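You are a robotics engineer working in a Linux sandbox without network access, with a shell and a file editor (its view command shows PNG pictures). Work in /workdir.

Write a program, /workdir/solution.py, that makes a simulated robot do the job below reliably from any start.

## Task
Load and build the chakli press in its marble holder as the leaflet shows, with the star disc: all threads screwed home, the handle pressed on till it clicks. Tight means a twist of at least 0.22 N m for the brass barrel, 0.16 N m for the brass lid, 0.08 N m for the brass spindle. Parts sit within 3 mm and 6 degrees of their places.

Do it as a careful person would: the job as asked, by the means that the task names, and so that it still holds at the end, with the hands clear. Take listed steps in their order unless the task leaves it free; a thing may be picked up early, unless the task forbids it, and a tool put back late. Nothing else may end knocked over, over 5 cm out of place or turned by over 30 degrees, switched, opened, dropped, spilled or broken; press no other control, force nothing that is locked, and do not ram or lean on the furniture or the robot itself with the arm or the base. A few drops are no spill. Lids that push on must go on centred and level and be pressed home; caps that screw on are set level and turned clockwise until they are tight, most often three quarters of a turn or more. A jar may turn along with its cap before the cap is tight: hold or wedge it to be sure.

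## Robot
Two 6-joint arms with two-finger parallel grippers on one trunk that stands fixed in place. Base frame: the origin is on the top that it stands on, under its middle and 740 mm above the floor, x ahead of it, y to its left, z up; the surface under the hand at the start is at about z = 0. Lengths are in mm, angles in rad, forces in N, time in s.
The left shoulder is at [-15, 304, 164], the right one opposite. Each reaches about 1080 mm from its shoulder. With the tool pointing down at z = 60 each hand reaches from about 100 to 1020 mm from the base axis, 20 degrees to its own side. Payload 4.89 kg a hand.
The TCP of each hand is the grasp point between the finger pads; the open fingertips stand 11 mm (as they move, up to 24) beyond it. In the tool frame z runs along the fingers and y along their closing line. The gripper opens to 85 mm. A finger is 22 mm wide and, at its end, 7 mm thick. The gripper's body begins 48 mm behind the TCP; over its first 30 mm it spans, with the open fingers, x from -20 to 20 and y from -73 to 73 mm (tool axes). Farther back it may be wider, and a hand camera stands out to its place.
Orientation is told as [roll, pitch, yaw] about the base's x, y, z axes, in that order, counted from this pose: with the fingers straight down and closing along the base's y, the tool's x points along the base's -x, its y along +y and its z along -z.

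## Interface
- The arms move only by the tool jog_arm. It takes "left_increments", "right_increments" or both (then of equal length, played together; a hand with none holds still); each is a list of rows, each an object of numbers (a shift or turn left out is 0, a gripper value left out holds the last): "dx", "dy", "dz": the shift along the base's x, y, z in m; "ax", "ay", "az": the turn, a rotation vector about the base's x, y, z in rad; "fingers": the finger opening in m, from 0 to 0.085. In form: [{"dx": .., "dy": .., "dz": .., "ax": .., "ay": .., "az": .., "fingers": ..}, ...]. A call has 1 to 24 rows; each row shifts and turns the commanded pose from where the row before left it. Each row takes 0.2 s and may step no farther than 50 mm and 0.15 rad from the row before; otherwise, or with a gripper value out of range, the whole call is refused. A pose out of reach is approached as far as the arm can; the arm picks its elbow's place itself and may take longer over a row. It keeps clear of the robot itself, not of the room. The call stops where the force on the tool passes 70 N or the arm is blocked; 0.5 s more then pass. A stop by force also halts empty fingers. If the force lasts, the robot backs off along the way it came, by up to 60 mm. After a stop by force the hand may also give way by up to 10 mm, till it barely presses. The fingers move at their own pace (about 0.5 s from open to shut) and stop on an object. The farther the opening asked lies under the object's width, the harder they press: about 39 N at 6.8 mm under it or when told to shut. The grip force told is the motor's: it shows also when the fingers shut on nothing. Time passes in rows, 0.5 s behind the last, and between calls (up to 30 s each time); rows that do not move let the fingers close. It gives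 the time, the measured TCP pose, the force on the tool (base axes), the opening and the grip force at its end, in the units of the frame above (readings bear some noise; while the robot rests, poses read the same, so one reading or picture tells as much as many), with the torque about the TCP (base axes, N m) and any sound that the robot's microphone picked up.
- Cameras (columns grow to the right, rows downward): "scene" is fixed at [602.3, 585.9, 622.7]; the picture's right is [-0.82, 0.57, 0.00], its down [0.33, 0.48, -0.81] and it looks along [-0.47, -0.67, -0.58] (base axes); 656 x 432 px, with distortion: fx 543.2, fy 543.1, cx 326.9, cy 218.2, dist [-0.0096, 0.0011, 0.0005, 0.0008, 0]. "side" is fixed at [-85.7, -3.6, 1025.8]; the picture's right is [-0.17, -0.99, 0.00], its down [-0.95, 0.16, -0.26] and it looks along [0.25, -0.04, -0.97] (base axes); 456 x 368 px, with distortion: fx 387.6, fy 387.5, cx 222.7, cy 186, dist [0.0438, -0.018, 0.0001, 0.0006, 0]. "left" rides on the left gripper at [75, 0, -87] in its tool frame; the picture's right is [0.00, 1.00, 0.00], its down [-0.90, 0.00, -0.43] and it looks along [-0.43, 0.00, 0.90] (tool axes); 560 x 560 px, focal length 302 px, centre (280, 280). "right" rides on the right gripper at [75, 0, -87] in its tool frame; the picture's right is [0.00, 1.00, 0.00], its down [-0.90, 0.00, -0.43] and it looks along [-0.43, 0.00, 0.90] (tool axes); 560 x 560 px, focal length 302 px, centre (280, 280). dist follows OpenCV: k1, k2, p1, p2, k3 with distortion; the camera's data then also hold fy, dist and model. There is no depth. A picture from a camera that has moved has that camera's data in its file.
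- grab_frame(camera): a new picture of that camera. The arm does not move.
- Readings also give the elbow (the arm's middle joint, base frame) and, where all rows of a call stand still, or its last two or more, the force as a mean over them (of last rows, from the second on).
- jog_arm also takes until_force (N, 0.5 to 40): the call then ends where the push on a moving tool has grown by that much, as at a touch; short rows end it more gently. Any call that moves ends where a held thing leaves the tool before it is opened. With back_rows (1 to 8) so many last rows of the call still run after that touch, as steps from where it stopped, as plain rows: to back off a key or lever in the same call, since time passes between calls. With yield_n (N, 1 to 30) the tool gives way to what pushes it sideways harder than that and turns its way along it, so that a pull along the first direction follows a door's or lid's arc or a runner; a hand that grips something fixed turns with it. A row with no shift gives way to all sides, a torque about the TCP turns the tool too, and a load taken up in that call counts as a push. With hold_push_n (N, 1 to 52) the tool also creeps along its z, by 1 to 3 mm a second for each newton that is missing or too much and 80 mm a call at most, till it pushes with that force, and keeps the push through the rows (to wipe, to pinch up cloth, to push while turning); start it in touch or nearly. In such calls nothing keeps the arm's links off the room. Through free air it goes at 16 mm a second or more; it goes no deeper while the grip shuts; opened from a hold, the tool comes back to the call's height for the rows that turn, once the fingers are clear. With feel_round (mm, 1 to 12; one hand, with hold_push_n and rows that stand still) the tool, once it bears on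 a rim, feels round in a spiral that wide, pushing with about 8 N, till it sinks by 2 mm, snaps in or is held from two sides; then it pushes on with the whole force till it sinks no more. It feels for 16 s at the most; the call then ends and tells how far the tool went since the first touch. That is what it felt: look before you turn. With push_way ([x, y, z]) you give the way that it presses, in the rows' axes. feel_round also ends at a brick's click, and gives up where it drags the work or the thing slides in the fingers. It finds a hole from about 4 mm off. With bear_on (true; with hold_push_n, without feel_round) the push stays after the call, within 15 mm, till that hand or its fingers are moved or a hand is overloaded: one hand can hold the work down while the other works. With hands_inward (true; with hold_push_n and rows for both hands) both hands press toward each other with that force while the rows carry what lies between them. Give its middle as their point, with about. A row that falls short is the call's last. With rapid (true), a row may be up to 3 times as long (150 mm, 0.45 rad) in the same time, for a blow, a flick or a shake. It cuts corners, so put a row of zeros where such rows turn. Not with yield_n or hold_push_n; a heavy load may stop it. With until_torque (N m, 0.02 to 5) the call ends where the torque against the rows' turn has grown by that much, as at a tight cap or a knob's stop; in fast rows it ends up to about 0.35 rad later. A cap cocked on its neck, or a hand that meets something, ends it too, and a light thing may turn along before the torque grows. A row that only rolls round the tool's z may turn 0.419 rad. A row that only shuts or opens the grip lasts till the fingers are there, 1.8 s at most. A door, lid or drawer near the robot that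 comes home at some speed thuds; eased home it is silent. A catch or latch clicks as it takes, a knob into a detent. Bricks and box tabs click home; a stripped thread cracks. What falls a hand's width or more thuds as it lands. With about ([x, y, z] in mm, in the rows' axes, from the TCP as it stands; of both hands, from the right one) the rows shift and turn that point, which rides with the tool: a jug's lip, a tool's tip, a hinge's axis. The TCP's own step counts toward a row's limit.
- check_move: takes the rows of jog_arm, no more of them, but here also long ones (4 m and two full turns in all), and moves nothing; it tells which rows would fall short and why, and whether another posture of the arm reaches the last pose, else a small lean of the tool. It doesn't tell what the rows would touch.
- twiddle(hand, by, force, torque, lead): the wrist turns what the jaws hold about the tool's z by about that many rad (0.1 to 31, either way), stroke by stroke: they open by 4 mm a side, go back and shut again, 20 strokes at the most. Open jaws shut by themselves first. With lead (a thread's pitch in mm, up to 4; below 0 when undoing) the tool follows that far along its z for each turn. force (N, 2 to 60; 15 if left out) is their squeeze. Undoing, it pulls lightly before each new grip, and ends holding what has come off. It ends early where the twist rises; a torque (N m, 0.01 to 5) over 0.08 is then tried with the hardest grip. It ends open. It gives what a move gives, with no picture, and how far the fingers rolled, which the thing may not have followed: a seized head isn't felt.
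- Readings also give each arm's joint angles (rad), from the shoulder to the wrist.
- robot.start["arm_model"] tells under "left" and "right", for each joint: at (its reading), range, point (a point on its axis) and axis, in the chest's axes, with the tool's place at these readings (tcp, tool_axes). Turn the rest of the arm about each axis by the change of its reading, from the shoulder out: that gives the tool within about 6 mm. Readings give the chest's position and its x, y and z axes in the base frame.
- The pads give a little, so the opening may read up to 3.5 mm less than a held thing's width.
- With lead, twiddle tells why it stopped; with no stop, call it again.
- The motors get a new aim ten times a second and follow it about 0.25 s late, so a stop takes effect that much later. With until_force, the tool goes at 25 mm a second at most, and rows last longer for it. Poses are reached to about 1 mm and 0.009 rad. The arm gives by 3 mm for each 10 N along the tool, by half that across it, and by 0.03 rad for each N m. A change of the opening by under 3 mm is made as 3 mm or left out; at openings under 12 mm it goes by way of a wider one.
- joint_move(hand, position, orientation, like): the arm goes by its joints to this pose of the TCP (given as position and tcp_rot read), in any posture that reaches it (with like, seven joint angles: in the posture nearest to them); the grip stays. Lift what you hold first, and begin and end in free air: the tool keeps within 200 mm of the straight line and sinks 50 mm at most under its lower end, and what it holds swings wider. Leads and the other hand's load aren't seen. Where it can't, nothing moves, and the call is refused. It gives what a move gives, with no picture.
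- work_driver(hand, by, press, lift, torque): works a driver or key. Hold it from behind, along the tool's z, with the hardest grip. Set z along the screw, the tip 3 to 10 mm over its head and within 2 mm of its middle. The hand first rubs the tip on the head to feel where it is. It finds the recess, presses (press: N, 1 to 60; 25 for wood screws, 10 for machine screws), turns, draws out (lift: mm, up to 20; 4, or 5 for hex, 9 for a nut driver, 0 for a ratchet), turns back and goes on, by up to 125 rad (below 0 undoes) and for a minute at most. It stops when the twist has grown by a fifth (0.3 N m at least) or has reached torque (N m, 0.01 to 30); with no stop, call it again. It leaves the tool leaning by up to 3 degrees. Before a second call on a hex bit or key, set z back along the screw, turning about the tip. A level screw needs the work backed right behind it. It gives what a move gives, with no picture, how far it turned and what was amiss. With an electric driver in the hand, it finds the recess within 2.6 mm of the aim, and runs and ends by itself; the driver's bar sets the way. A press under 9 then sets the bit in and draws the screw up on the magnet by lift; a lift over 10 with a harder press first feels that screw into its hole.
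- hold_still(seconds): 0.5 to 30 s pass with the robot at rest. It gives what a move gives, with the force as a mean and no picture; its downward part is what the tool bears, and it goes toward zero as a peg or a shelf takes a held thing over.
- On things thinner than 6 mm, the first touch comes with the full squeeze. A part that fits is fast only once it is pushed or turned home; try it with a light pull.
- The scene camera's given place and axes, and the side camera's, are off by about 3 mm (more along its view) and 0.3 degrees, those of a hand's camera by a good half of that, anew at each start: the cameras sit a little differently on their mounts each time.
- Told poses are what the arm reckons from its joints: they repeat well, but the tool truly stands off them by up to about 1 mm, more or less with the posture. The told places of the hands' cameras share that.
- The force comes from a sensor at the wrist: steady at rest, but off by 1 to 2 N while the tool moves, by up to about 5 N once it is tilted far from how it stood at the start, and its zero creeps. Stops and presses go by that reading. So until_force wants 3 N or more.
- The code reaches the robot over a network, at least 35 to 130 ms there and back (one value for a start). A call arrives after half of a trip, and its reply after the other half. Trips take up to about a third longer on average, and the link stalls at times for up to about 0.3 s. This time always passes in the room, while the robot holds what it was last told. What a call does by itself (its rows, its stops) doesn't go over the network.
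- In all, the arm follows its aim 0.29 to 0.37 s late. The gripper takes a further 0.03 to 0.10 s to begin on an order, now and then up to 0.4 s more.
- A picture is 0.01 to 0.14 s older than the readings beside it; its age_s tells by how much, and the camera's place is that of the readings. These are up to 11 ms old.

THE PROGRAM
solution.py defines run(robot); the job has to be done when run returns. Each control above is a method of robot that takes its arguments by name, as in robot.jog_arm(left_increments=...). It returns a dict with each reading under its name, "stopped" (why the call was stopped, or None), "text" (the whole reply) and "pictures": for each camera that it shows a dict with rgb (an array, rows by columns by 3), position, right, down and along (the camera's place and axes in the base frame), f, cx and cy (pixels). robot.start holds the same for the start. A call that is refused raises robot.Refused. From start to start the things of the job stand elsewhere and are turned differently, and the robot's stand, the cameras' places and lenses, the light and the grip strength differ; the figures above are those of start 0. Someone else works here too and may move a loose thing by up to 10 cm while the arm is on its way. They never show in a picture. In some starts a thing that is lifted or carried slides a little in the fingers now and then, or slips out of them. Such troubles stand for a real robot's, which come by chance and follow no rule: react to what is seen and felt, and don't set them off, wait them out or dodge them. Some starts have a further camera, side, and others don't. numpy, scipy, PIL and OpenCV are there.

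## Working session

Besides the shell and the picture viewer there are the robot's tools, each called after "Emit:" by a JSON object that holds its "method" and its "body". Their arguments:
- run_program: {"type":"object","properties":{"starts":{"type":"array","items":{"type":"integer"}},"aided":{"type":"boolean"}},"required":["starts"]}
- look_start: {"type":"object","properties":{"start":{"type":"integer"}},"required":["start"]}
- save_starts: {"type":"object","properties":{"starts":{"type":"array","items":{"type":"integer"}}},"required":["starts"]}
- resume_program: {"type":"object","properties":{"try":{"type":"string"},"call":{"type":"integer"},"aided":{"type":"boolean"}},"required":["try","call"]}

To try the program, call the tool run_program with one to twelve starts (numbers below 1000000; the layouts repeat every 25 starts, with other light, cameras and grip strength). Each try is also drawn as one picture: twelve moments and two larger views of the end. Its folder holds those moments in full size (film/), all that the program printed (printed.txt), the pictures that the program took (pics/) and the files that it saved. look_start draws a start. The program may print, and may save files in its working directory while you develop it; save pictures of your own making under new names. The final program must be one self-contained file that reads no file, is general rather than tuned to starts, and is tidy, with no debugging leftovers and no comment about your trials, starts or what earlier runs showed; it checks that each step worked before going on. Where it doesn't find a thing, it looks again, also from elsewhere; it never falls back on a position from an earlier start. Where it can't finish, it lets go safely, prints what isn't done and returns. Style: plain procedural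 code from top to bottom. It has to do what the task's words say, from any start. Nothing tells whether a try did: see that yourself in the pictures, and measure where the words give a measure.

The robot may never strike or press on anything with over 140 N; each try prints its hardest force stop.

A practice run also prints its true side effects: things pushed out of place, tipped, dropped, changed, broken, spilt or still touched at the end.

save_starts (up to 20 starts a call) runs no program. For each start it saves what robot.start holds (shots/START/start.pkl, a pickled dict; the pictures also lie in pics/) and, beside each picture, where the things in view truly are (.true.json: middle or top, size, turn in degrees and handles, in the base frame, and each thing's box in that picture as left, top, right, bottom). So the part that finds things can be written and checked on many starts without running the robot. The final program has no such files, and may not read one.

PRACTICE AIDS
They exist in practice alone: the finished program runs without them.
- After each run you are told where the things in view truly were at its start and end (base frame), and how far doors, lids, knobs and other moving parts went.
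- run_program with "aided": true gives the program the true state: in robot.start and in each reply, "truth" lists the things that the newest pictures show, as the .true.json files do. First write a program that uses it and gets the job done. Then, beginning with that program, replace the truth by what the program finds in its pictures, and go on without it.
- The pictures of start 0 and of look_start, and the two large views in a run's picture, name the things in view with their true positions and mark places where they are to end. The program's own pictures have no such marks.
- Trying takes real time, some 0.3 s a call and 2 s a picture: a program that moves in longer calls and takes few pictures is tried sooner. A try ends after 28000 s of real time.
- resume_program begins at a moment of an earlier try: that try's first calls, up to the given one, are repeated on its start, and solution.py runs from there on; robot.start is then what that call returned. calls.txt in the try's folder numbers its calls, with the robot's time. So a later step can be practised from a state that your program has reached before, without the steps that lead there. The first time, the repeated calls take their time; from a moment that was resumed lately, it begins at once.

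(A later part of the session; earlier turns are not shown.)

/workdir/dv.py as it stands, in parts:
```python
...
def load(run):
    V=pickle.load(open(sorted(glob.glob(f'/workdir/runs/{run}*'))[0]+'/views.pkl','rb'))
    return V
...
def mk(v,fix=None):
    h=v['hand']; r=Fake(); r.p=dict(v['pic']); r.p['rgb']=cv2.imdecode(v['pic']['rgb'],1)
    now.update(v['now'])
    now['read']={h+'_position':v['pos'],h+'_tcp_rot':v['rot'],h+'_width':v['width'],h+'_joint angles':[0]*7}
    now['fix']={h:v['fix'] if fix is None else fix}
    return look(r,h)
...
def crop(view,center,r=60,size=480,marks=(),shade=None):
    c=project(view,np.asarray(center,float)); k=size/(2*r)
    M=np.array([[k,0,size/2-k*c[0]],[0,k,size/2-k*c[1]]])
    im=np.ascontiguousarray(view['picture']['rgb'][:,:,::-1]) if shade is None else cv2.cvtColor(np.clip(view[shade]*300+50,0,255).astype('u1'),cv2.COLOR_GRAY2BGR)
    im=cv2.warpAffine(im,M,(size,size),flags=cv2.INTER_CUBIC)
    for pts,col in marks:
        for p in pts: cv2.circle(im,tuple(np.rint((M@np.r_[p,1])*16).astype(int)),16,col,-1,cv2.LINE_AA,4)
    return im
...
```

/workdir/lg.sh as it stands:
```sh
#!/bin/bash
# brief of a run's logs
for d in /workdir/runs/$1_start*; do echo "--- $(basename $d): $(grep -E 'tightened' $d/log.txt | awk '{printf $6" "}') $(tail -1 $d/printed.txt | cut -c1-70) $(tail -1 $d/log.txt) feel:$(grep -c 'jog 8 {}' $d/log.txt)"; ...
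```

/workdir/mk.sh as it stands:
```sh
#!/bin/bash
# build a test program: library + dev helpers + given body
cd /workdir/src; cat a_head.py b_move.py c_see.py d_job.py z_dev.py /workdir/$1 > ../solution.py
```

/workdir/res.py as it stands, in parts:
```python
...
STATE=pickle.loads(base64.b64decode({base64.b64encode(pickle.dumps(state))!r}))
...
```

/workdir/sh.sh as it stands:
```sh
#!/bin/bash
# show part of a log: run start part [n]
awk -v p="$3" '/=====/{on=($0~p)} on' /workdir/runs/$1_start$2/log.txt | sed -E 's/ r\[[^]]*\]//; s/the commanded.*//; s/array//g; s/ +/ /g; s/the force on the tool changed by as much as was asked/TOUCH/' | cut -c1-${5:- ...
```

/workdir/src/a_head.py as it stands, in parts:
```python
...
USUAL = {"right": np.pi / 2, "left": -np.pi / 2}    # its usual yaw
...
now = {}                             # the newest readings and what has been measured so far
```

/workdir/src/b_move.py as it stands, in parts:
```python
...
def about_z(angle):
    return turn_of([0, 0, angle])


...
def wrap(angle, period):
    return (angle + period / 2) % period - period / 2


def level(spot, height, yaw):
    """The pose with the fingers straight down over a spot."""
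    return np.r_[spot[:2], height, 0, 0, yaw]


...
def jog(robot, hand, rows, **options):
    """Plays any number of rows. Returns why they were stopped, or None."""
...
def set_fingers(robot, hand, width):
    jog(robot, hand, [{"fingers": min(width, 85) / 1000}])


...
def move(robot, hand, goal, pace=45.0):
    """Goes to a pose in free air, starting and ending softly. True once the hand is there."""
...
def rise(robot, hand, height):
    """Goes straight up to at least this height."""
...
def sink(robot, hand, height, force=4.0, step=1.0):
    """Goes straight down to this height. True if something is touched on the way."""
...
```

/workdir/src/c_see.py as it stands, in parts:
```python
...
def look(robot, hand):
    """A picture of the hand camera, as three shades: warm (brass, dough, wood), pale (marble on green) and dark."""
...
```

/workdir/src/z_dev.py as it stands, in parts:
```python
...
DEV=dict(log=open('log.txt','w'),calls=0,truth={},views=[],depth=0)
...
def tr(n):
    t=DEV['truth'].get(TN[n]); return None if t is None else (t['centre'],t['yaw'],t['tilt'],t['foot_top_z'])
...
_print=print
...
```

Emit:
{"method": "run_program", "body": {"starts": [121,122,123,124,125,126,127,128,129,130,131,132], "aided": true}}

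```text
start 121: the program ran to its end; ended at 697 s after 449 calls; force stops 0; side effects: none; picture: runs/060_start121/film.png
truly, at the start (base frame, mm): marble holder middle [151.0, -4.0, 11.0], turned -112.0 degrees; brass ring middle [186.0, 275.0, 13.0], turned -87.0 degrees; star disc middle [80.0, 226.0, 15.0], turned -87.0 degrees; chilled dough log middle [218.0, -202.0, 32.0], turned -103.0 degrees; brass piston middle [143.0, -185.0, 16.0], turned -103.0 degrees; brass barrel middle [192.0, 188.0, 47.0], turned -87.0 degrees; brass lid middle [120.0, -272.0, 16.0], turned -103.0 degrees; brass spindle middle [197.0, -293.0, 45.0], turned -103.0 degrees; wooden handle middle [56.0, -214.0, 13.0], turned -103.0 degrees; press leaflet middle [420.0, 27.0, 133.0], turned -88.0 degrees; spindle tray middle [134.0, -232.0, 13.0], turned -103.0 degrees; disc tray middle [127.0, 229.0, 7.0], turned -87.0 degrees; ribbon disc middle [59.0, 170.0, 15.0], turned -87.0 degrees
truly, at the end (base frame, mm): marble holder middle [151.0, -3.0, 11.0], turned -112.0 degrees; brass ring middle [151.0, -3.0, 23.0], turned -113.0 degrees; star disc middle [151.0, -3.0, 18.0], turned -86.0 degrees; chilled dough log middle [151.0, -3.0, 47.0], turned -98.0 degrees; brass piston middle [151.0, -3.0, 87.0], turned -100.0 degrees; brass barrel middle [151.0, -3.0, 61.0], turned -97.0 degrees; brass lid middle [151.0, -3.0, 106.0], turned -79.0 degrees; brass spindle middle [151.0, -3.0, 145.0], turned -101.0 degrees; wooden handle middle [151.0, -3.0, 183.0], turned -112.0 degrees; press leaflet middle [420.0, 27.0, 133.0], turned -88.0 degrees; ribbon disc middle [59.0, 170.0, 15.0], turned -87.0 degrees; disc tray middle [127.0, 229.0, 7.0], turned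 -87.0 degrees; spindle tray middle [134.0, -232.0, 13.0], turned -103.0 degrees; sev disc middle [52.0, 279.0, 15.0], turned -87.0 degrees
The press is loaded and built.

start 122: the program ran to its end; ended at 717 s after 447 calls; force stops 0; side effects: none; picture: runs/060_start122/film.png
truly, at the start (base frame, mm): marble holder middle [147.0, 28.0, 11.0], turned -107.0 degrees; brass ring middle [180.0, 269.0, 13.0], turned -90.0 degrees; star disc middle [71.0, 227.0, 15.0], turned -90.0 degrees; chilled dough log middle [218.0, -184.0, 32.0], turned -98.0 degrees; brass piston middle [142.0, -173.0, 16.0], turned -98.0 degrees; brass barrel middle [180.0, 182.0, 47.0], turned -90.0 degrees; brass lid middle [126.0, -261.0, 16.0], turned -98.0 degrees; brass spindle middle [204.0, -276.0, 45.0], turned -98.0 degrees; wooden handle middle [57.0, -209.0, 13.0], turned -98.0 degrees; press leaflet middle [424.0, -17.0, 133.0], turned -86.0 degrees; spindle tray middle [137.0, -220.0, 13.0], turned -98.0 degrees
truly, at the end (base frame, mm): marble holder middle [148.0, 27.0, 11.0], turned -107.0 degrees; brass ring middle [148.0, 27.0, 23.0], turned -109.0 degrees; star disc middle [148.0, 28.0, 18.0], turned -92.0 degrees; chilled dough log middle [149.0, 27.0, 47.0], turned -102.0 degrees; brass piston middle [148.0, 27.0, 87.0], turned -100.0 degrees; brass barrel middle [148.0, 27.0, 61.0], turned -101.0 degrees; brass lid middle [148.0, 27.0, 106.0], turned -136.0 degrees; brass spindle middle [148.0, 27.0, 145.0], turned -97.0 degrees; wooden handle middle [148.0, 27.0, 183.0], turned -107.0 degrees; ribbon disc middle [46.0, 172.0, 15.0], turned -90.0 degrees; press leaflet middle [424.0, -17.0, 133.0], turned -86.0 degrees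; disc tray middle [118.0, 227.0, 7.0], turned -90.0 degrees; spindle tray middle [137.0, -220.0, 13.0], turned -98.0 degrees; sev disc middle [46.0, 282.0, 15.0], turned -90.0 degrees
The press is loaded and built.

start 123: the program ran to its end; ended at 708 s after 448 calls; force stops 0; side effects: none; picture: runs/060_start123/film.png
truly, at the start (base frame, mm): marble holder middle [152.0, 13.0, 11.0], turned -65.0 degrees; brass ring middle [180.0, 269.0, 13.0], turned -90.0 degrees; star disc middle [71.0, 227.0, 15.0], turned -90.0 degrees; chilled dough log middle [219.0, -185.0, 32.0], turned -90.0 degrees; brass piston middle [142.0, -185.0, 16.0], turned -90.0 degrees; brass barrel middle [180.0, 182.0, 47.0], turned -90.0 degrees; brass lid middle [139.0, -275.0, 16.0], turned -90.0 degrees; brass spindle middle [219.0, -278.0, 45.0], turned -90.0 degrees; wooden handle middle [64.0, -233.0, 13.0], turned -90.0 degrees; press leaflet middle [411.0, 2.0, 133.0], turned -88.0 degrees; spindle tray middle [144.0, -233.0, 13.0], turned -90.0 degrees
truly, at the end (base frame, mm): marble holder middle [151.0, 12.0, 11.0], turned -66.0 degrees; brass ring middle [151.0, 12.0, 23.0], turned -68.0 degrees; star disc middle [152.0, 12.0, 18.0], turned -93.0 degrees; chilled dough log middle [152.0, 13.0, 47.0], turned -91.0 degrees; brass piston middle [151.0, 13.0, 87.0], turned -90.0 degrees; brass barrel middle [151.0, 12.0, 61.0], turned -102.0 degrees; brass lid middle [151.0, 12.0, 106.0], turned -110.0 degrees; brass spindle middle [151.0, 12.0, 145.0], turned -90.0 degrees; wooden handle middle [151.0, 12.0, 183.0], turned -66.0 degrees; press leaflet middle [411.0, 2.0, 133.0], turned -88.0 degrees; ribbon disc middle [46.0,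 172.0, 15.0], turned -90.0 degrees; disc tray middle [118.0, 227.0, 7.0], turned -90.0 degrees; spindle tray middle [144.0, -233.0, 13.0], turned -90.0 degrees; sev disc middle [46.0, 282.0, 15.0], turned -90.0 degrees
The press is loaded and built.

start 124: the program ran to its end; ended at 703 s after 473 calls; force stops 0; side effects: none; picture: runs/060_start124/film.png
truly, at the start (base frame, mm): marble holder middle [178.0, 7.0, 11.0], turned -104.0 degrees; brass ring middle [221.0, 272.0, 13.0], turned -91.0 degrees; star disc middle [111.0, 231.0, 15.0], turned -91.0 degrees; chilled dough log middle [250.0, -195.0, 32.0], turned -93.0 degrees; brass piston middle [173.0, -191.0, 16.0], turned -93.0 degrees; brass barrel middle [220.0, 185.0, 47.0], turned -91.0 degrees; brass lid middle [166.0, -281.0, 16.0], turned -93.0 degrees; brass spindle middle [245.0, -288.0, 45.0], turned -93.0 degrees; wooden handle middle [93.0, -235.0, 13.0], turned -93.0 degrees; press leaflet middle [458.0, 16.0, 133.0], turned -87.0 degrees; spindle tray middle [173.0, -239.0, 13.0], turned -93.0 degrees
truly, at the end (base frame, mm): marble holder middle [178.0, 7.0, 11.0], turned -105.0 degrees; brass ring middle [178.0, 8.0, 23.0], turned -106.0 degrees; star disc middle [177.0, 7.0, 18.0], turned -93.0 degrees; chilled dough log middle [179.0, 7.0, 47.0], turned -100.0 degrees; brass piston middle [179.0, 8.0, 87.0], turned -102.0 degrees; brass barrel middle [178.0, 8.0, 61.0], turned -102.0 degrees; brass lid middle [178.0, 8.0, 106.0], turned -94.0 degrees; brass spindle middle [178.0, 8.0, 145.0], turned -102.0 degrees; wooden handle middle [178.0, 8.0, 183.0], turned -109.0 degrees; ribbon disc middle [86.0, 176.0, 15.0], turned -91.0 degrees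; press leaflet middle [458.0, 16.0, 133.0], turned -87.0 degrees; disc tray middle [158.0, 231.0, 7.0], turned -91.0 degrees; spindle tray middle [173.0, -239.0, 13.0], turned -93.0 degrees; sev disc middle [87.0, 286.0, 15.0], turned -91.0 degrees
The press is loaded and built.

start 125: the program ran to its end; ended at 754 s after 531 calls; force stops 0; side effects: none; picture: runs/060_start125/film.png
truly, at the start (base frame, mm): marble holder middle [182.0, 2.0, 11.0], turned -83.0 degrees; brass ring middle [239.0, 269.0, 13.0], turned -90.0 degrees; star disc middle [130.0, 227.0, 15.0], turned -90.0 degrees; chilled dough log middle [248.0, -195.0, 32.0], turned -92.0 degrees; brass piston middle [171.0, -192.0, 16.0], turned -92.0 degrees; brass barrel middle [239.0, 182.0, 47.0], turned -90.0 degrees; brass lid middle [164.0, -282.0, 16.0], turned -92.0 degrees; brass spindle middle [244.0, -288.0, 45.0], turned -92.0 degrees; wooden handle middle [91.0, -237.0, 13.0], turned -92.0 degrees; press leaflet middle [483.0, -21.0, 133.0], turned -96.0 degrees; spindle tray middle [171.0, -240.0, 13.0], turned -92.0 degrees
truly, at the end (base frame, mm): marble holder middle [181.0, 2.0, 11.0], turned -83.0 degrees; brass ring middle [181.0, 2.0, 23.0], turned -85.0 degrees; star disc middle [181.0, 1.0, 18.0], turned -93.0 degrees; chilled dough log middle [180.0, 2.0, 47.0], turned -93.0 degrees; brass piston middle [181.0, 1.0, 87.0], turned -94.0 degrees; brass barrel middle [181.0, 2.0, 61.0], turned -102.0 degrees; brass lid middle [181.0, 2.0, 106.0], turned -95.0 degrees; brass spindle middle [181.0, 2.0, 145.0], turned -93.0 degrees; wooden handle middle [137.0, -261.0, 15.0], turned -95.0 degrees; spindle tray middle [171.0, -240.0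, 13.0], turned -92.0 degrees
Stopped at the handle: it could not be found or gripped. Not done: handle.

start 126: the program ran to its end; ended at 682 s after 438 calls; force stops 0; side effects: none; picture: runs/060_start126/film.png
truly, at the start (base frame, mm): marble holder middle [189.0, -9.0, 11.0], turned -58.0 degrees; brass ring middle [241.0, 273.0, 13.0], turned -88.0 degrees; star disc middle [133.0, 227.0, 15.0], turned -88.0 degrees; chilled dough log middle [260.0, -174.0, 32.0], turned -92.0 degrees; brass piston middle [183.0, -171.0, 16.0], turned -92.0 degrees; brass barrel middle [244.0, 186.0, 47.0], turned -88.0 degrees; brass lid middle [176.0, -261.0, 16.0], turned -92.0 degrees; brass spindle middle [256.0, -267.0, 45.0], turned -92.0 degrees; wooden handle middle [103.0, -216.0, 13.0], turned -92.0 degrees; press leaflet middle [455.0, 19.0, 133.0], turned -94.0 degrees; spindle tray middle [183.0, -219.0, 13.0], turned -92.0 degrees
truly, at the end (base frame, mm): marble holder middle [190.0, -8.0, 11.0], turned -58.0 degrees; brass ring middle [190.0, -8.0, 23.0], turned -119.0 degrees; star disc middle [190.0, -8.0, 18.0], turned -89.0 degrees; chilled dough log middle [191.0, -8.0, 47.0], turned -92.0 degrees; brass piston middle [191.0, -8.0, 87.0], turned -92.0 degrees; brass barrel middle [190.0, -8.0, 61.0], turned -98.0 degrees; brass lid middle [190.0, -8.0, 106.0], turned -93.0 degrees; brass spindle middle [190.0, -8.0, 145.0], turned -91.0 degrees; wooden handle middle [190.0, -8.0, 183.0], turned -118.0 degrees; press leaflet middle [455.0, 19.0, 133.0], turned -94.0 degrees; ribbon disc middle [111.0, 171.0, 15.0], turned -88.0 degrees; spindle tray middle [183.0, -219.0, 13.0], turned -92.0 degrees; disc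 tray middle [180.0, 229.0, 7.0], turned -88.0 degrees; sev disc middle [106.0, 281.0, 15.0], turned -88.0 degrees
The press is loaded and built.

start 127: the program ran to its end; ended at 693 s after 480 calls; force stops 0; side effects: none; picture: runs/060_start127/film.png
truly, at the start (base frame, mm): marble holder middle [173.0, 17.0, 11.0], turned -101.0 degrees; brass ring middle [223.0, 288.0, 13.0], turned -97.0 degrees; star disc middle [110.0, 260.0, 15.0], turned -97.0 degrees; chilled dough log middle [264.0, -184.0, 32.0], turned -92.0 degrees; brass piston middle [187.0, -181.0, 16.0], turned -92.0 degrees; brass barrel middle [212.0, 202.0, 47.0], turned -97.0 degrees; brass lid middle [181.0, -271.0, 16.0], turned -92.0 degrees; brass spindle middle [261.0, -277.0, 45.0], turned -92.0 degrees; wooden handle middle [108.0, -226.0, 13.0], turned -92.0 degrees; press leaflet middle [442.0, -11.0, 133.0], turned -90.0 degrees; spindle tray middle [187.0, -229.0, 13.0], turned -92.0 degrees
truly, at the end (base frame, mm): marble holder middle [173.0, 17.0, 11.0], turned -101.0 degrees; brass ring middle [173.0, 17.0, 23.0], turned -103.0 degrees; star disc middle [173.0, 17.0, 18.0], turned -99.0 degrees; chilled dough log middle [174.0, 17.0, 47.0], turned -93.0 degrees; brass piston middle [174.0, 17.0, 87.0], turned -94.0 degrees; brass barrel middle [173.0, 17.0, 61.0], turned -113.0 degrees; brass lid middle [173.0, 17.0, 106.0], turned -94.0 degrees; brass spindle middle [173.0, 17.0, 145.0], turned -92.0 degrees; wooden handle middle [173.0, 17.0, 183.0], turned -102.0 degrees; press leaflet middle [442.0, -11.0, 133.0], turned -90.0 degrees; ribbon disc middle [78.0, 208.0, 15.0], turned -97.0 degrees; disc tray middle [156.0,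 254.0, 7.0], turned -97.0 degrees; spindle tray middle [187.0, -229.0, 13.0], turned -92.0 degrees; sev disc middle [92.0, 318.0, 15.0], turned -97.0 degrees
The press is loaded and built.

start 128: the program ran to its end; ended at 722 s after 456 calls; force stops 0; side effects: none; picture: runs/060_start128/film.png
truly, at the start (base frame, mm): marble holder middle [139.0, 5.0, 11.0], turned -84.0 degrees; brass ring middle [172.0, 270.0, 13.0], turned -91.0 degrees; star disc middle [62.0, 230.0, 15.0], turned -91.0 degrees; chilled dough log middle [214.0, -189.0, 32.0], turned -96.0 degrees; brass piston middle [137.0, -181.0, 16.0], turned -96.0 degrees; brass barrel middle [170.0, 183.0, 47.0], turned -91.0 degrees; brass lid middle [124.0, -270.0, 16.0], turned -96.0 degrees; brass spindle middle [203.0, -282.0, 45.0], turned -96.0 degrees; wooden handle middle [54.0, -220.0, 13.0], turned -96.0 degrees; press leaflet middle [393.0, 0.0, 133.0], turned -93.0 degrees; spindle tray middle [134.0, -229.0, 13.0], turned -96.0 degrees
truly, at the end (base frame, mm): marble holder middle [140.0, 6.0, 11.0], turned -84.0 degrees; brass ring middle [140.0, 6.0, 23.0], turned -85.0 degrees; star disc middle [140.0, 6.0, 18.0], turned -92.0 degrees; chilled dough log middle [140.0, 7.0, 47.0], turned -99.0 degrees; brass piston middle [140.0, 7.0, 87.0], turned -99.0 degrees; brass barrel middle [140.0, 6.0, 61.0], turned -101.0 degrees; brass lid middle [140.0, 6.0, 106.0], turned -141.0 degrees; brass spindle middle [140.0, 6.0, 145.0], turned -103.0 degrees; wooden handle middle [140.0, 6.0, 183.0], turned -84.0 degrees; press leaflet middle [393.0, 0.0, 133.0], turned -93.0 degrees; ribbon disc middle [36.0, 176.0, 15.0], turned -91.0 degrees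; disc tray middle [109.0, 229.0, 7.0], turned -91.0 degrees; spindle tray middle [134.0, -229.0, 13.0], turned -96.0 degrees; sev disc middle [39.0, 286.0, 15.0], turned -91.0 degrees
The press is loaded and built.

start 129: the program ran to its end; ended at 739 s after 505 calls; force stops 0; side effects: none; picture: runs/060_start129/film.png
truly, at the start (base frame, mm): marble holder middle [150.0, -6.0, 11.0], turned -91.0 degrees; brass ring middle [180.0, 269.0, 13.0], turned -90.0 degrees; star disc middle [71.0, 227.0, 15.0], turned -90.0 degrees; chilled dough log middle [210.0, -179.0, 32.0], turned -94.0 degrees; brass piston middle [133.0, -174.0, 16.0], turned -94.0 degrees; brass barrel middle [180.0, 182.0, 47.0], turned -90.0 degrees; brass lid middle [124.0, -263.0, 16.0], turned -94.0 degrees; brass spindle middle [204.0, -272.0, 45.0], turned -94.0 degrees; wooden handle middle [52.0, -216.0, 13.0], turned -94.0 degrees; press leaflet middle [411.0, 31.0, 133.0], turned -86.0 degrees; spindle tray middle [132.0, -222.0, 13.0], turned -94.0 degrees
truly, at the end (base frame, mm): marble holder middle [151.0, -6.0, 11.0], turned -91.0 degrees; brass ring middle [151.0, -6.0, 23.0], turned -92.0 degrees; star disc middle [152.0, -7.0, 18.0], turned -92.0 degrees; chilled dough log middle [151.0, -7.0, 47.0], turned -94.0 degrees; brass piston middle [151.0, -6.0, 87.0], turned -96.0 degrees; brass barrel middle [151.0, -6.0, 61.0], turned -66.0 degrees; brass lid middle [151.0, -6.0, 106.0], turned -132.0 degrees; brass spindle middle [151.0, -6.0, 145.0], turned -108.0 degrees; wooden handle middle [151.0, -6.0, 183.0], turned -92.0 degrees; press leaflet middle [411.0, 31.0, 133.0], turned -86.0 degrees; ribbon disc middle [46.0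, 172.0, 15.0], turned -90.0 degrees; spindle tray middle [132.0, -222.0, 13.0], turned -94.0 degrees; disc tray middle [118.0, 227.0, 7.0], turned -90.0 degrees; sev disc middle [46.0, 282.0, 15.0], turned -90.0 degrees
The press is loaded and built.

start 130: the program ran to its end; ended at 676 s after 452 calls; force stops 0; side effects: none; picture: runs/060_start130/film.png
truly, at the start (base frame, mm): marble holder middle [174.0, -14.0, 11.0], turned -111.0 degrees; brass ring middle [235.0, 267.0, 13.0], turned -86.0 degrees; star disc middle [130.0, 217.0, 15.0], turned -86.0 degrees; chilled dough log middle [238.0, -172.0, 32.0], turned -85.0 degrees; brass piston middle [161.0, -178.0, 16.0], turned -85.0 degrees; brass barrel middle [242.0, 180.0, 47.0], turned -86.0 degrees; brass lid middle [165.0, -268.0, 16.0], turned -85.0 degrees; brass spindle middle [245.0, -265.0, 45.0], turned -85.0 degrees; wooden handle middle [87.0, -232.0, 13.0], turned -85.0 degrees; press leaflet middle [480.0, -27.0, 133.0], turned -95.0 degrees; spindle tray middle [167.0, -226.0, 13.0], turned -85.0 degrees
truly, at the end (base frame, mm): marble holder middle [174.0, -14.0, 11.0], turned -112.0 degrees; brass ring middle [174.0, -14.0, 23.0], turned -114.0 degrees; star disc middle [175.0, -14.0, 18.0], turned -89.0 degrees; chilled dough log middle [175.0, -14.0, 47.0], turned -85.0 degrees; brass piston middle [174.0, -14.0, 87.0], turned -84.0 degrees; brass barrel middle [174.0, -14.0, 61.0], turned -98.0 degrees; brass lid middle [174.0, -14.0, 106.0], turned -88.0 degrees; brass spindle middle [174.0, -14.0, 145.0], turned -85.0 degrees; wooden handle middle [174.0, -14.0, 183.0], turned -111.0 degrees; ribbon disc middle [109.0, 160.0, 15.0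], turned -86.0 degrees; spindle tray middle [167.0, -226.0, 13.0], turned -85.0 degrees; press leaflet middle [480.0, -27.0, 133.0], turned -95.0 degrees; disc tray middle [176.0, 220.0, 7.0], turned -86.0 degrees; sev disc middle [101.0, 270.0, 15.0], turned -86.0 degrees
The press is loaded and built.

start 131: the program ran to its end; ended at 670 s after 449 calls; force stops 0; side effects: none; picture: runs/060_start131/film.png
truly, at the start (base frame, mm): marble holder middle [146.0, 22.0, 11.0], turned -73.0 degrees; brass ring middle [169.0, 289.0, 13.0], turned -88.0 degrees; star disc middle [62.0, 243.0, 15.0], turned -88.0 degrees; chilled dough log middle [177.0, -167.0, 32.0], turned -80.0 degrees; brass piston middle [102.0, -181.0, 16.0], turned -80.0 degrees; brass barrel middle [172.0, 202.0, 47.0], turned -88.0 degrees; brass lid middle [114.0, -270.0, 16.0], turned -80.0 degrees; brass spindle middle [194.0, -259.0, 45.0], turned -80.0 degrees; wooden handle middle [33.0, -241.0, 13.0], turned -80.0 degrees; press leaflet middle [437.0, -6.0, 133.0], turned -99.0 degrees; spindle tray middle [112.0, -227.0, 13.0], turned -80.0 degrees
truly, at the end (base frame, mm): marble holder middle [146.0, 22.0, 11.0], turned -73.0 degrees; brass ring middle [146.0, 22.0, 23.0], turned -75.0 degrees; star disc middle [146.0, 23.0, 18.0], turned -91.0 degrees; chilled dough log middle [145.0, 21.0, 47.0], turned -77.0 degrees; brass piston middle [145.0, 22.0, 87.0], turned -80.0 degrees; brass barrel middle [146.0, 22.0, 61.0], turned -99.0 degrees; brass lid middle [146.0, 22.0, 106.0], turned -37.0 degrees; brass spindle middle [146.0, 22.0, 145.0], turned -81.0 degrees; wooden handle middle [146.0, 22.0, 183.0], turned -72.0 degrees; ribbon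 disc middle [39.0, 188.0, 15.0], turned -88.0 degrees; press leaflet middle [437.0, -6.0, 133.0], turned -99.0 degrees; disc tray middle [109.0, 245.0, 7.0], turned -88.0 degrees; spindle tray middle [112.0, -227.0, 13.0], turned -80.0 degrees; sev disc middle [35.0, 298.0, 15.0], turned -88.0 degrees
The press is loaded and built.

start 132: the program ran to its end; ended at 701 s after 455 calls; force stops 0; side effects: none; picture: runs/060_start132/film.png
truly, at the start (base frame, mm): marble holder middle [146.0, 2.0, 11.0], turned -89.0 degrees; brass ring middle [172.0, 279.0, 13.0], turned -94.0 degrees; star disc middle [61.0, 244.0, 15.0], turned -94.0 degrees; chilled dough log middle [202.0, -170.0, 32.0], turned -78.0 degrees; brass piston middle [127.0, -186.0, 16.0], turned -78.0 degrees; brass barrel middle [167.0, 193.0, 47.0], turned -94.0 degrees; brass lid middle [143.0, -275.0, 16.0], turned -78.0 degrees; brass spindle middle [222.0, -261.0, 45.0], turned -78.0 degrees; wooden handle middle [61.0, -249.0, 13.0], turned -78.0 degrees; press leaflet middle [406.0, 23.0, 133.0], turned -93.0 degrees; spindle tray middle [139.0, -232.0, 13.0], turned -78.0 degrees
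truly, at the end (base frame, mm): marble holder middle [146.0, 1.0, 11.0], turned -90.0 degrees; brass ring middle [146.0, 1.0, 23.0], turned -92.0 degrees; star disc middle [145.0, 1.0, 18.0], turned -102.0 degrees; chilled dough log middle [145.0, 1.0, 47.0], turned -79.0 degrees; brass piston middle [145.0, 2.0, 87.0], turned -81.0 degrees; brass barrel middle [146.0, 1.0, 61.0], turned -106.0 degrees; brass lid middle [146.0, 1.0, 106.0], turned -40.0 degrees; brass spindle middle [146.0, 1.0, 145.0], turned -78.0 degrees; wooden handle middle [146.0, 1.0, 183.0], turned -89.0 degrees; press leaflet middle [406.0, 23.0, 133.0], turned -93.0 degrees; ribbon disc middle [32.0, 191.0, 15.0], turned -94.0 degrees; spindle tray middle [139.0, -233.0, 13.0], turned -78.0 degrees; disc tray middle [108.0, 241.0, 7.0], turned -94.0 degrees; sev disc middle [39.0, 301.0, 15.0], turned -94.0 degrees
The press is loaded and built.
```

```bash
cd /workdir && ./lg.sh 060 5; ./sh.sh 060 125 handle 70 210 | grep -v "check:"
```

```text
--- 060_start121: 0.43 0.29 0.17  The press is loaded and built. [449] END t 696.6 feel:2
--- 060_start122: 0.39 0.29 0.18  The press is loaded and built. [447] END t 716.5 feel:2
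--- 060_start123: 0.39 0.46 0.25  The press is loaded and built. [448] END t 707.6 feel:1
[196] follow_slide True NOTE slide dough foot0 [ -0.14 -0. -64. ] foot [ -0.14 -0. -73.42] TRUE (([ 0.21, 0.59, -74. ]), 1) p[150.5, -61.7, 188.0] w36.0 g1.3
[198] follow_slide True NOTE slide dough foot0 [ -0.14 -0. -64. ] foot [ -0.14 -0. -73.42] TRUE (([ -0.39, 0.29, -73.6 ]), 1) p[150.8, 12.7, 197.6] w36.0 g1.0
--- 060_start124: 0.39 0.36 0.20  The press is loaded and built. [473] END t 702.7 feel:3
[220] jog 6 {'dz': 0.02} p[173.2, -188.7, 125.9] w0.0 g28.5 the held thing left the tool; 
[291] !!MOVED brass piston [176.0, 8.0, 87.0] -100.0 -> [179.0, 7.0, 87.0] -102.0 0 [75.0, 99.0]
[310] !!MOVED brass piston [178.0, 7.0, 87.0] -102.0 -> [179.0, 10.0, 88.0] -101.0 2 [75.0, 100.0]
--- 060_start125: 0.40 0.49 0.38  Stopped at the handle: it could not be found or gripped. Not done: han [531] END t 753.8 feel:2
[420] jog 10 {'dz': 0.0202} p[89.4, -237.4, 232.6] w12.8 g0.1 the held thing left the tool; 
[529] take handle None p[136.8, -261.7, 32.4] w38.4 g0.0 TRUE (([ -0.75, 0.14, -26.4 ]), 90)
--- 060_start126: 0.38 0.36 0.20  The press is loaded and built. [438] END t 681.7 feel:1
--- 060_start127: 0.37 0.41 0.19  The press is loaded and built. [480] END t 693.3 feel:1
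[42] jog 4 {'dx': -0.0001, 'dy': -0.011, 'ax': 0.0006, 'ay': 0.0004, 'az': -0.0265} p[171.9, 16.3, 139.4] w45.2 g0.0 the held thing left the tool; 
[42] move FAILED [172.15 16.4 139. 0. -0. 1.39] p[171.9, 16.3, 139.4] w45.2 g0.0
--- 060_start128: 0.38 0.29 0.19  The press is loaded and built. [456] END t 722.3 feel:4
--- 060_start129: 0.39 0.30 0.22  The press is loaded and built. [505] END t 738.5 feel:2
[107] jog 5 {'dx': -0.0029, 'dy': -0.0108, 'dz': 0.0, 'ax': 0.0005, 'az': 0.0002} p[151.0, 68.3, 135.1] w35.7 g0.0 the held thing left the tool; 
[107] move FAILED [151.14 68.1 135. 0. 0. 1.57] p[151.0, 68.3, 135.1] w35.7 g0.0
[108] follow_slide False NOTE slide barrel foot0 [ 0.33 0. -76. ] foot [ 0.33 0. -76. ] TRUE (([ 47.73, -18.91, -145.6 ]), 76) p[151.0, 68.3, 135.1] w35.7 g0.0
[146] put_back NOTE barrel ([182.0, 183.0, 47.0], -56.0, 0, [4.0, 89.0])
--- 060_start130: 0.38 0.47 0.30  The press is loaded and built. [452] END t 676.3 feel:2
--- 060_start131: 0.37 0.32 0.22  The press is loaded and built. [449] END t 669.6 feel:2
--- 060_start132: 0.39 0.38 0.27  The press is loaded and built. [455] END t 700.6 feel:1
[199] follow_slide True NOTE slide dough foot0 [ 0.2 0. -64.2] foot [ 0.2 0. -70.33] TRUE (([ 0.58, 0.68, -69.7 ]), 1) p[145.2, 1.5, 187.7] w35.7 g0.8
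[397] ===== handle t 614.9
[402] sightings handle [(0.98, [88.0, -237.3, -0.3], 0), (0.98, [88.0, -237.3, -0.3], 0), (0.98, [88.0, -237.3, -0.3], 0)] TRUE ([91.0, -237.0, 13.0], -92.0, 0, [4.0, 22.0])
[409] sightings handle [(0.98, [89.5, -237.3, 2.5], 0), (0.98, [89.5, -237.3, 2.5], 0), (0.97, [89.5, -237.3, 2.2], 0)] TRUE ([91.0, -237.0, 13.0], -92.0, 0, [4.0, 22.0])
[409] find_part handle [89.5, -237.3, 13.0] yaw 87.8 TRUE ([91.0, -237.0, 13.0], -92.0, 0, [4.0, 22.0])
[417] sink False to 32.0 p[89.3, -237.5, 31.1] F[0.1, 0.9, 0.5] T[-0.11, 0.01, 0.02] w38.0 g0.1
[419] take handle (([ -0.31, 0. , -27.2 ]), -3.141) p[89.3, -237.5, 31.2] F[0.4, 0.4, 0.3] T[-0.03, 0.04, 0.02] w22.0 g36.1 TRUE (([ -0.54, -0.41, -27.2 ]), 0)
[420] jog 10 {'dz': 0.0202} p[89.4, -237.4, 232.6] F[0.0, 0.6, -0.1] T[-0.08, 0.0, 0.0] w12.8 g0.1 the held thing left the tool; 
[427] sightings handle [(0.93, [99.4, -230.3, 2.9], 0), (0.93, [99.4, -230.3, 2.9], 0), (0.93, [99.4, -230.3, 2.9], 0)] TRUE ([102.0, -230.0, 15.0], -100.0, 90, [2.0, 28.0])
[436] sightings handle [(0.88, [100.1, -230.5, 4.9], 0), (0.88, [100.1, -230.5, 4.9], 0)] TRUE ([102.0, -230.0, 15.0], -100.0, 90, [2.0, 28.0])
[436] find_part handle [100.1, -230.5, 13.0] yaw 80.6 TRUE ([102.0, -230.0, 15.0], -100.0, 90, [2.0, 28.0])
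[442] sink False to 32.0 p[100.4, -230.3, 32.3] F[0.2, 1.7, 0.4] T[-0.23, 0.02, 0.01] w38.0 g0.1
[449] sightings handle [(0.94, [97.9, -230.3, 3.1], 0), (0.94, [97.9, -230.3, 3.1], 0), (0.94, [97.9, -230.3, 3.1], 0)] TRUE ([100.0, -229.0, 15.0], -100.0, 90, [2.0, 28.0])
[458] sightings handle [(0.87, [98.7, -230.3, 4.9], 0), (0.87, [98.7, -230.3, 4.9], 0), (0.85, [98.9, -230.1, 2.9], 0)] TRUE ([100.0, -229.0, 15.0], -100.0, 90, [2.0, 28.0])
[458] find_part handle [98.8, -230.4, 13.0] yaw 80.4 TRUE ([100.0, -229.0, 15.0], -100.0, 90, [2.0, 28.0])
[464] sink False to 32.0 p[98.7, -230.9, 31.9] F[0.0, 1.4, 0.0] T[-0.21, 0.01, 0.01] w38.4 g0.0
[471] sightings handle [(0.93, [96.8, -229.9, 3.2], 0), (0.93, [96.8, -229.9, 3.2], 0), (0.93, [96.8, -229.9, 3.2], 0)] TRUE ([99.0, -229.0, 15.0], -100.0, 90, [2.0, 28.0])
[480] sightings handle [(0.88, [97.6, -229.9, 5.0], 0), (0.88, [97.6, -229.9, 5.0], 0), (0.82, [97.8, -229.6, 2.0], 0)] TRUE ([99.0, -229.0, 15.0], -100.0, 90, [2.0, 28.0])
[480] find_part handle [97.6, -229.9, 13.0] yaw 80.6 TRUE ([99.0, -229.0, 15.0], -100.0, 90, [2.0, 28.0])
[490] sightings handle [(0.98, [137.7, -262.5, -1.9], 0), (0.98, [137.7, -262.5, -1.9], 0), (0.98, [137.7, -262.5, -1.9], 0)] TRUE ([140.0, -261.0, 15.0], -95.0, 90, [2.0, 28.0])
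[499] sightings handle [(0.89, [138.2, -261.2, 2.8], 0), (0.89, [138.2, -261.2, 2.8], 0), (0.87, [138.2, -261.1, 1.4], 0)] TRUE ([140.0, -261.0, 15.0], -95.0, 90, [2.0, 28.0])
[499] find_part handle [138.2, -261.2, 13.0] yaw 84.8 TRUE ([140.0, -261.0, 15.0], -95.0, 90, [2.0, 28.0])
[505] sink False to 32.0 p[138.3, -261.6, 32.2] F[0.1, 1.2, -0.1] T[-0.16, 0.0, 0.02] w38.4 g0.1
[512] sightings handle [(0.97, [136.5, -262.4, -1.9], 0), (0.97, [136.5, -262.4, -1.9], 0), (0.97, [136.5, -262.4, -1.9], 0)] TRUE ([138.0, -261.0, 15.0], -95.0, 90, [2.0, 28.0])
[521] sightings handle [(0.89, [136.9, -261.1, 2.8], 0), (0.89, [136.9, -261.1, 2.8], 0), (0.89, [136.9, -261.1, 2.7], 0)] TRUE ([138.0, -261.0, 15.0], -95.0, 90, [2.0, 28.0])
[521] find_part handle [136.9, -261.1, 13.0] yaw 84.9 TRUE ([138.0, -261.0, 15.0], -95.0, 90, [2.0, 28.0])
[527] sink False to 32.0 p[136.8, -261.7, 32.2] F[0.3, 0.8, 0.5] T[-0.11, 0.03, 0.01] w38.4 g0.1
[529] take handle None p[136.8, -261.7, 32.4] F[0.4, 0.4, -0.4] T[-0.05, 0.06, 0.02] w38.4 g0.0 TRUE (([ -0.75, 0.14, -26.4 ]), 90)
[531] PRINT Stopped at the handle: it could not be found or gripped. Not done: handle.
[531] END t 753.8
```

View /workdir/runs/060_start125/film.png

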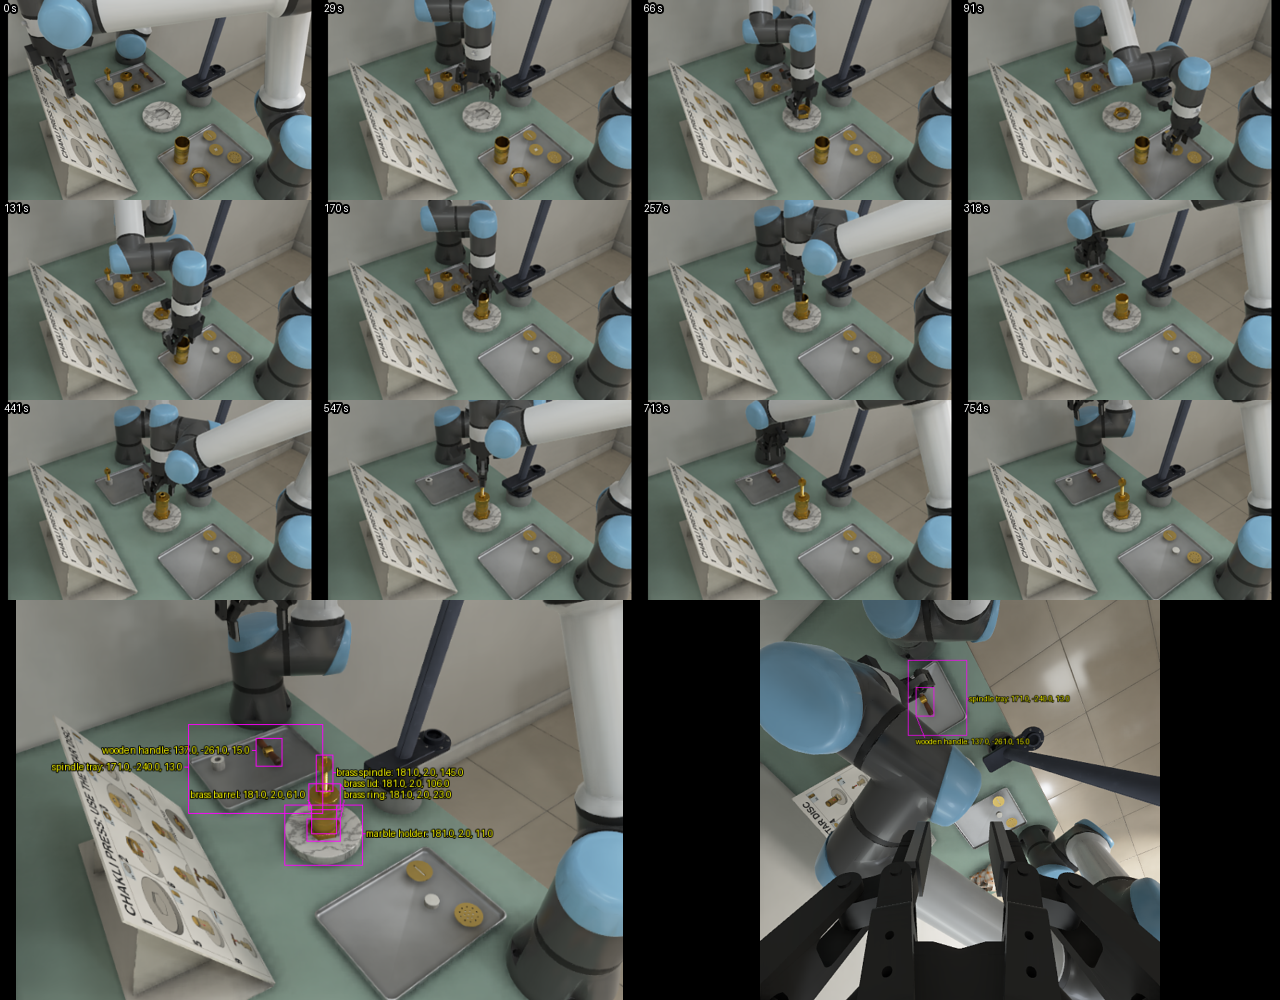

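```bash
cd /workdir && cat > x.py <<'E'
from dv import *
V=load('060_start125')
ims=[]
for v in V:
    if v['part']=='handle' and v['call']<445:
        view=mk(v); t=v['truth']['wooden handle']
        im=crop(view,t['centre'],r=45,size=300); cv2.putText(im,f"{v['call']} {v['tag']}",(4,14),0,0.45,(255,255,255),1); ims.append(im)
while len(ims)%5: ims.append(np.zeros_like(ims[0]))
cv2.imwrite('v/h.png',np.vstack([np.hstack(ims[i:i+5]) for i in range(0,len(ims),5)]))
E
python3 x.py
```

```text
(no output)
```

View /workdir/v/h.png

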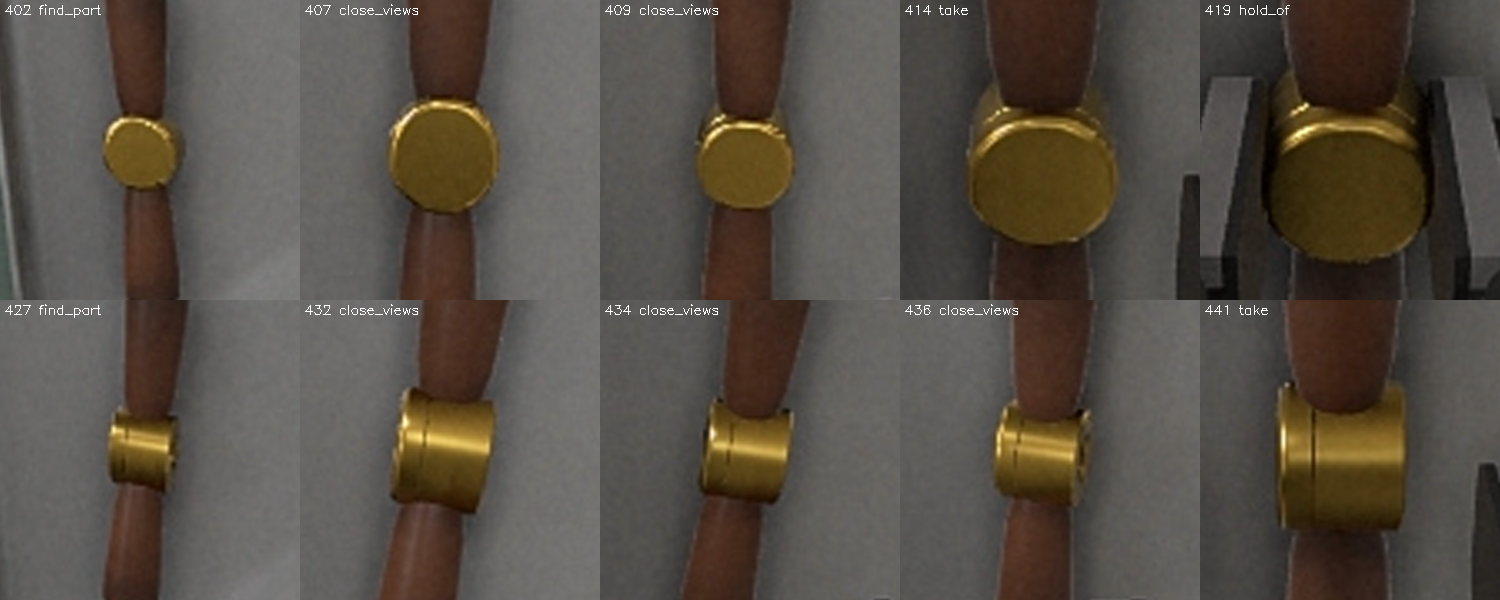

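```bash
cd /workdir && cat > x_extra.py <<'E'
def _run(robot):
    now.update(STATE); now['read']=robot.start; h='left'; DEV['part']='handle'; DEV['held']='handle'
    def state(): look(robot,h); return tr('handle')
    def tip(way,high,up):
        c,yaw,_,_=state(); yaw=USUAL[h]+wrap(np.radians(yaw)-USUAL[h],np.pi); side=about_z(yaw)[:,1]*way
        c=np.array([c[0]-1.8,c[1]-0.5,0])
        set_fingers(robot,h,0)
        move(robot,h,level(c-side*23,70,yaw)); sink(robot,h,4+high+24,step=3)
        jog(robot,h,[{'dx':side[0]*0.002,'dy':side[1]*0.002,'dz':0}]*3+[{'dx':side[0]*0.002,'dy':side[1]*0.002,'dz':up/1000}]*13,until_force=5)
        rise(robot,h,80); _print(way,high,up,state())
    tip(1,17,0); tip(1,14,0.5); tip(1,14,0.5); tip(1,14,0.5); tip(-1,14,0.5); tip(-1,14,0.5);
E
python3 res.py 060_start125 441 x_extra.py
```

```text
(no output)
```

Emit:
{"method": "resume_program", "body": {"try": "060_start125", "call": 441, "aided": true}}

```text
start 125: the program ran to its end; ended at 720 s after 44 calls; force stops 0; side effects: none; picture: runs/061_start125/film.png
truly, at the start (base frame, mm): marble holder middle [182.0, 2.0, 11.0], turned -83.0 degrees; brass ring middle [239.0, 269.0, 13.0], turned -90.0 degrees; star disc middle [130.0, 227.0, 15.0], turned -90.0 degrees; chilled dough log middle [248.0, -195.0, 32.0], turned -92.0 degrees; brass piston middle [171.0, -192.0, 16.0], turned -92.0 degrees; brass barrel middle [239.0, 182.0, 47.0], turned -90.0 degrees; brass lid middle [164.0, -282.0, 16.0], turned -92.0 degrees; brass spindle middle [244.0, -288.0, 45.0], turned -92.0 degrees; wooden handle middle [91.0, -237.0, 13.0], turned -92.0 degrees; press leaflet middle [483.0, -21.0, 133.0], turned -96.0 degrees; spindle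 tray middle [171.0, -240.0, 13.0], turned -92.0 degrees
truly, at the end (base frame, mm): marble holder middle [181.0, 2.0, 11.0], turned -83.0 degrees; brass ring middle [181.0, 2.0, 23.0], turned -85.0 degrees; star disc middle [181.0, 1.0, 18.0], turned -93.0 degrees; chilled dough log middle [180.0, 2.0, 47.0], turned -93.0 degrees; brass piston middle [181.0, 1.0, 87.0], turned -94.0 degrees; brass barrel middle [181.0, 2.0, 61.0], turned -102.0 degrees; brass lid middle [181.0, 2.0, 106.0], turned -95.0 degrees; brass spindle middle [181.0, 2.0, 145.0], turned -93.0 degrees; wooden handle middle [139.0, -235.0, 15.0], turned -102.0 degrees; spindle tray middle [171.0, -240.0, 13.0], turned -92.0 degrees; press leaflet middle [483.0, -21.0, 133.0], turned -96.0 degrees; ribbon disc middle [105.0, 172.0, 15.0], turned -90.0 degrees
1 17 0 ([125.0, -233.0, 15.0], -100.0, 90, [2.0, 28.0])
1 14 0.5 ([145.0, -237.0, 15.0], -100.0, 90, [2.0, 28.0])
1 14 0.5 ([167.0, -240.0, 15.0], -100.0, 90, [2.0, 28.0])
1 14 0.5 ([188.0, -243.0, 15.0], -100.0, 90, [2.0, 28.0])
-1 14 0.5 ([163.0, -239.0, 15.0], -102.0, 90, [2.0, 28.0])
-1 14 0.5 ([139.0, -235.0, 15.0], -102.0, 90, [2.0, 28.0])
```

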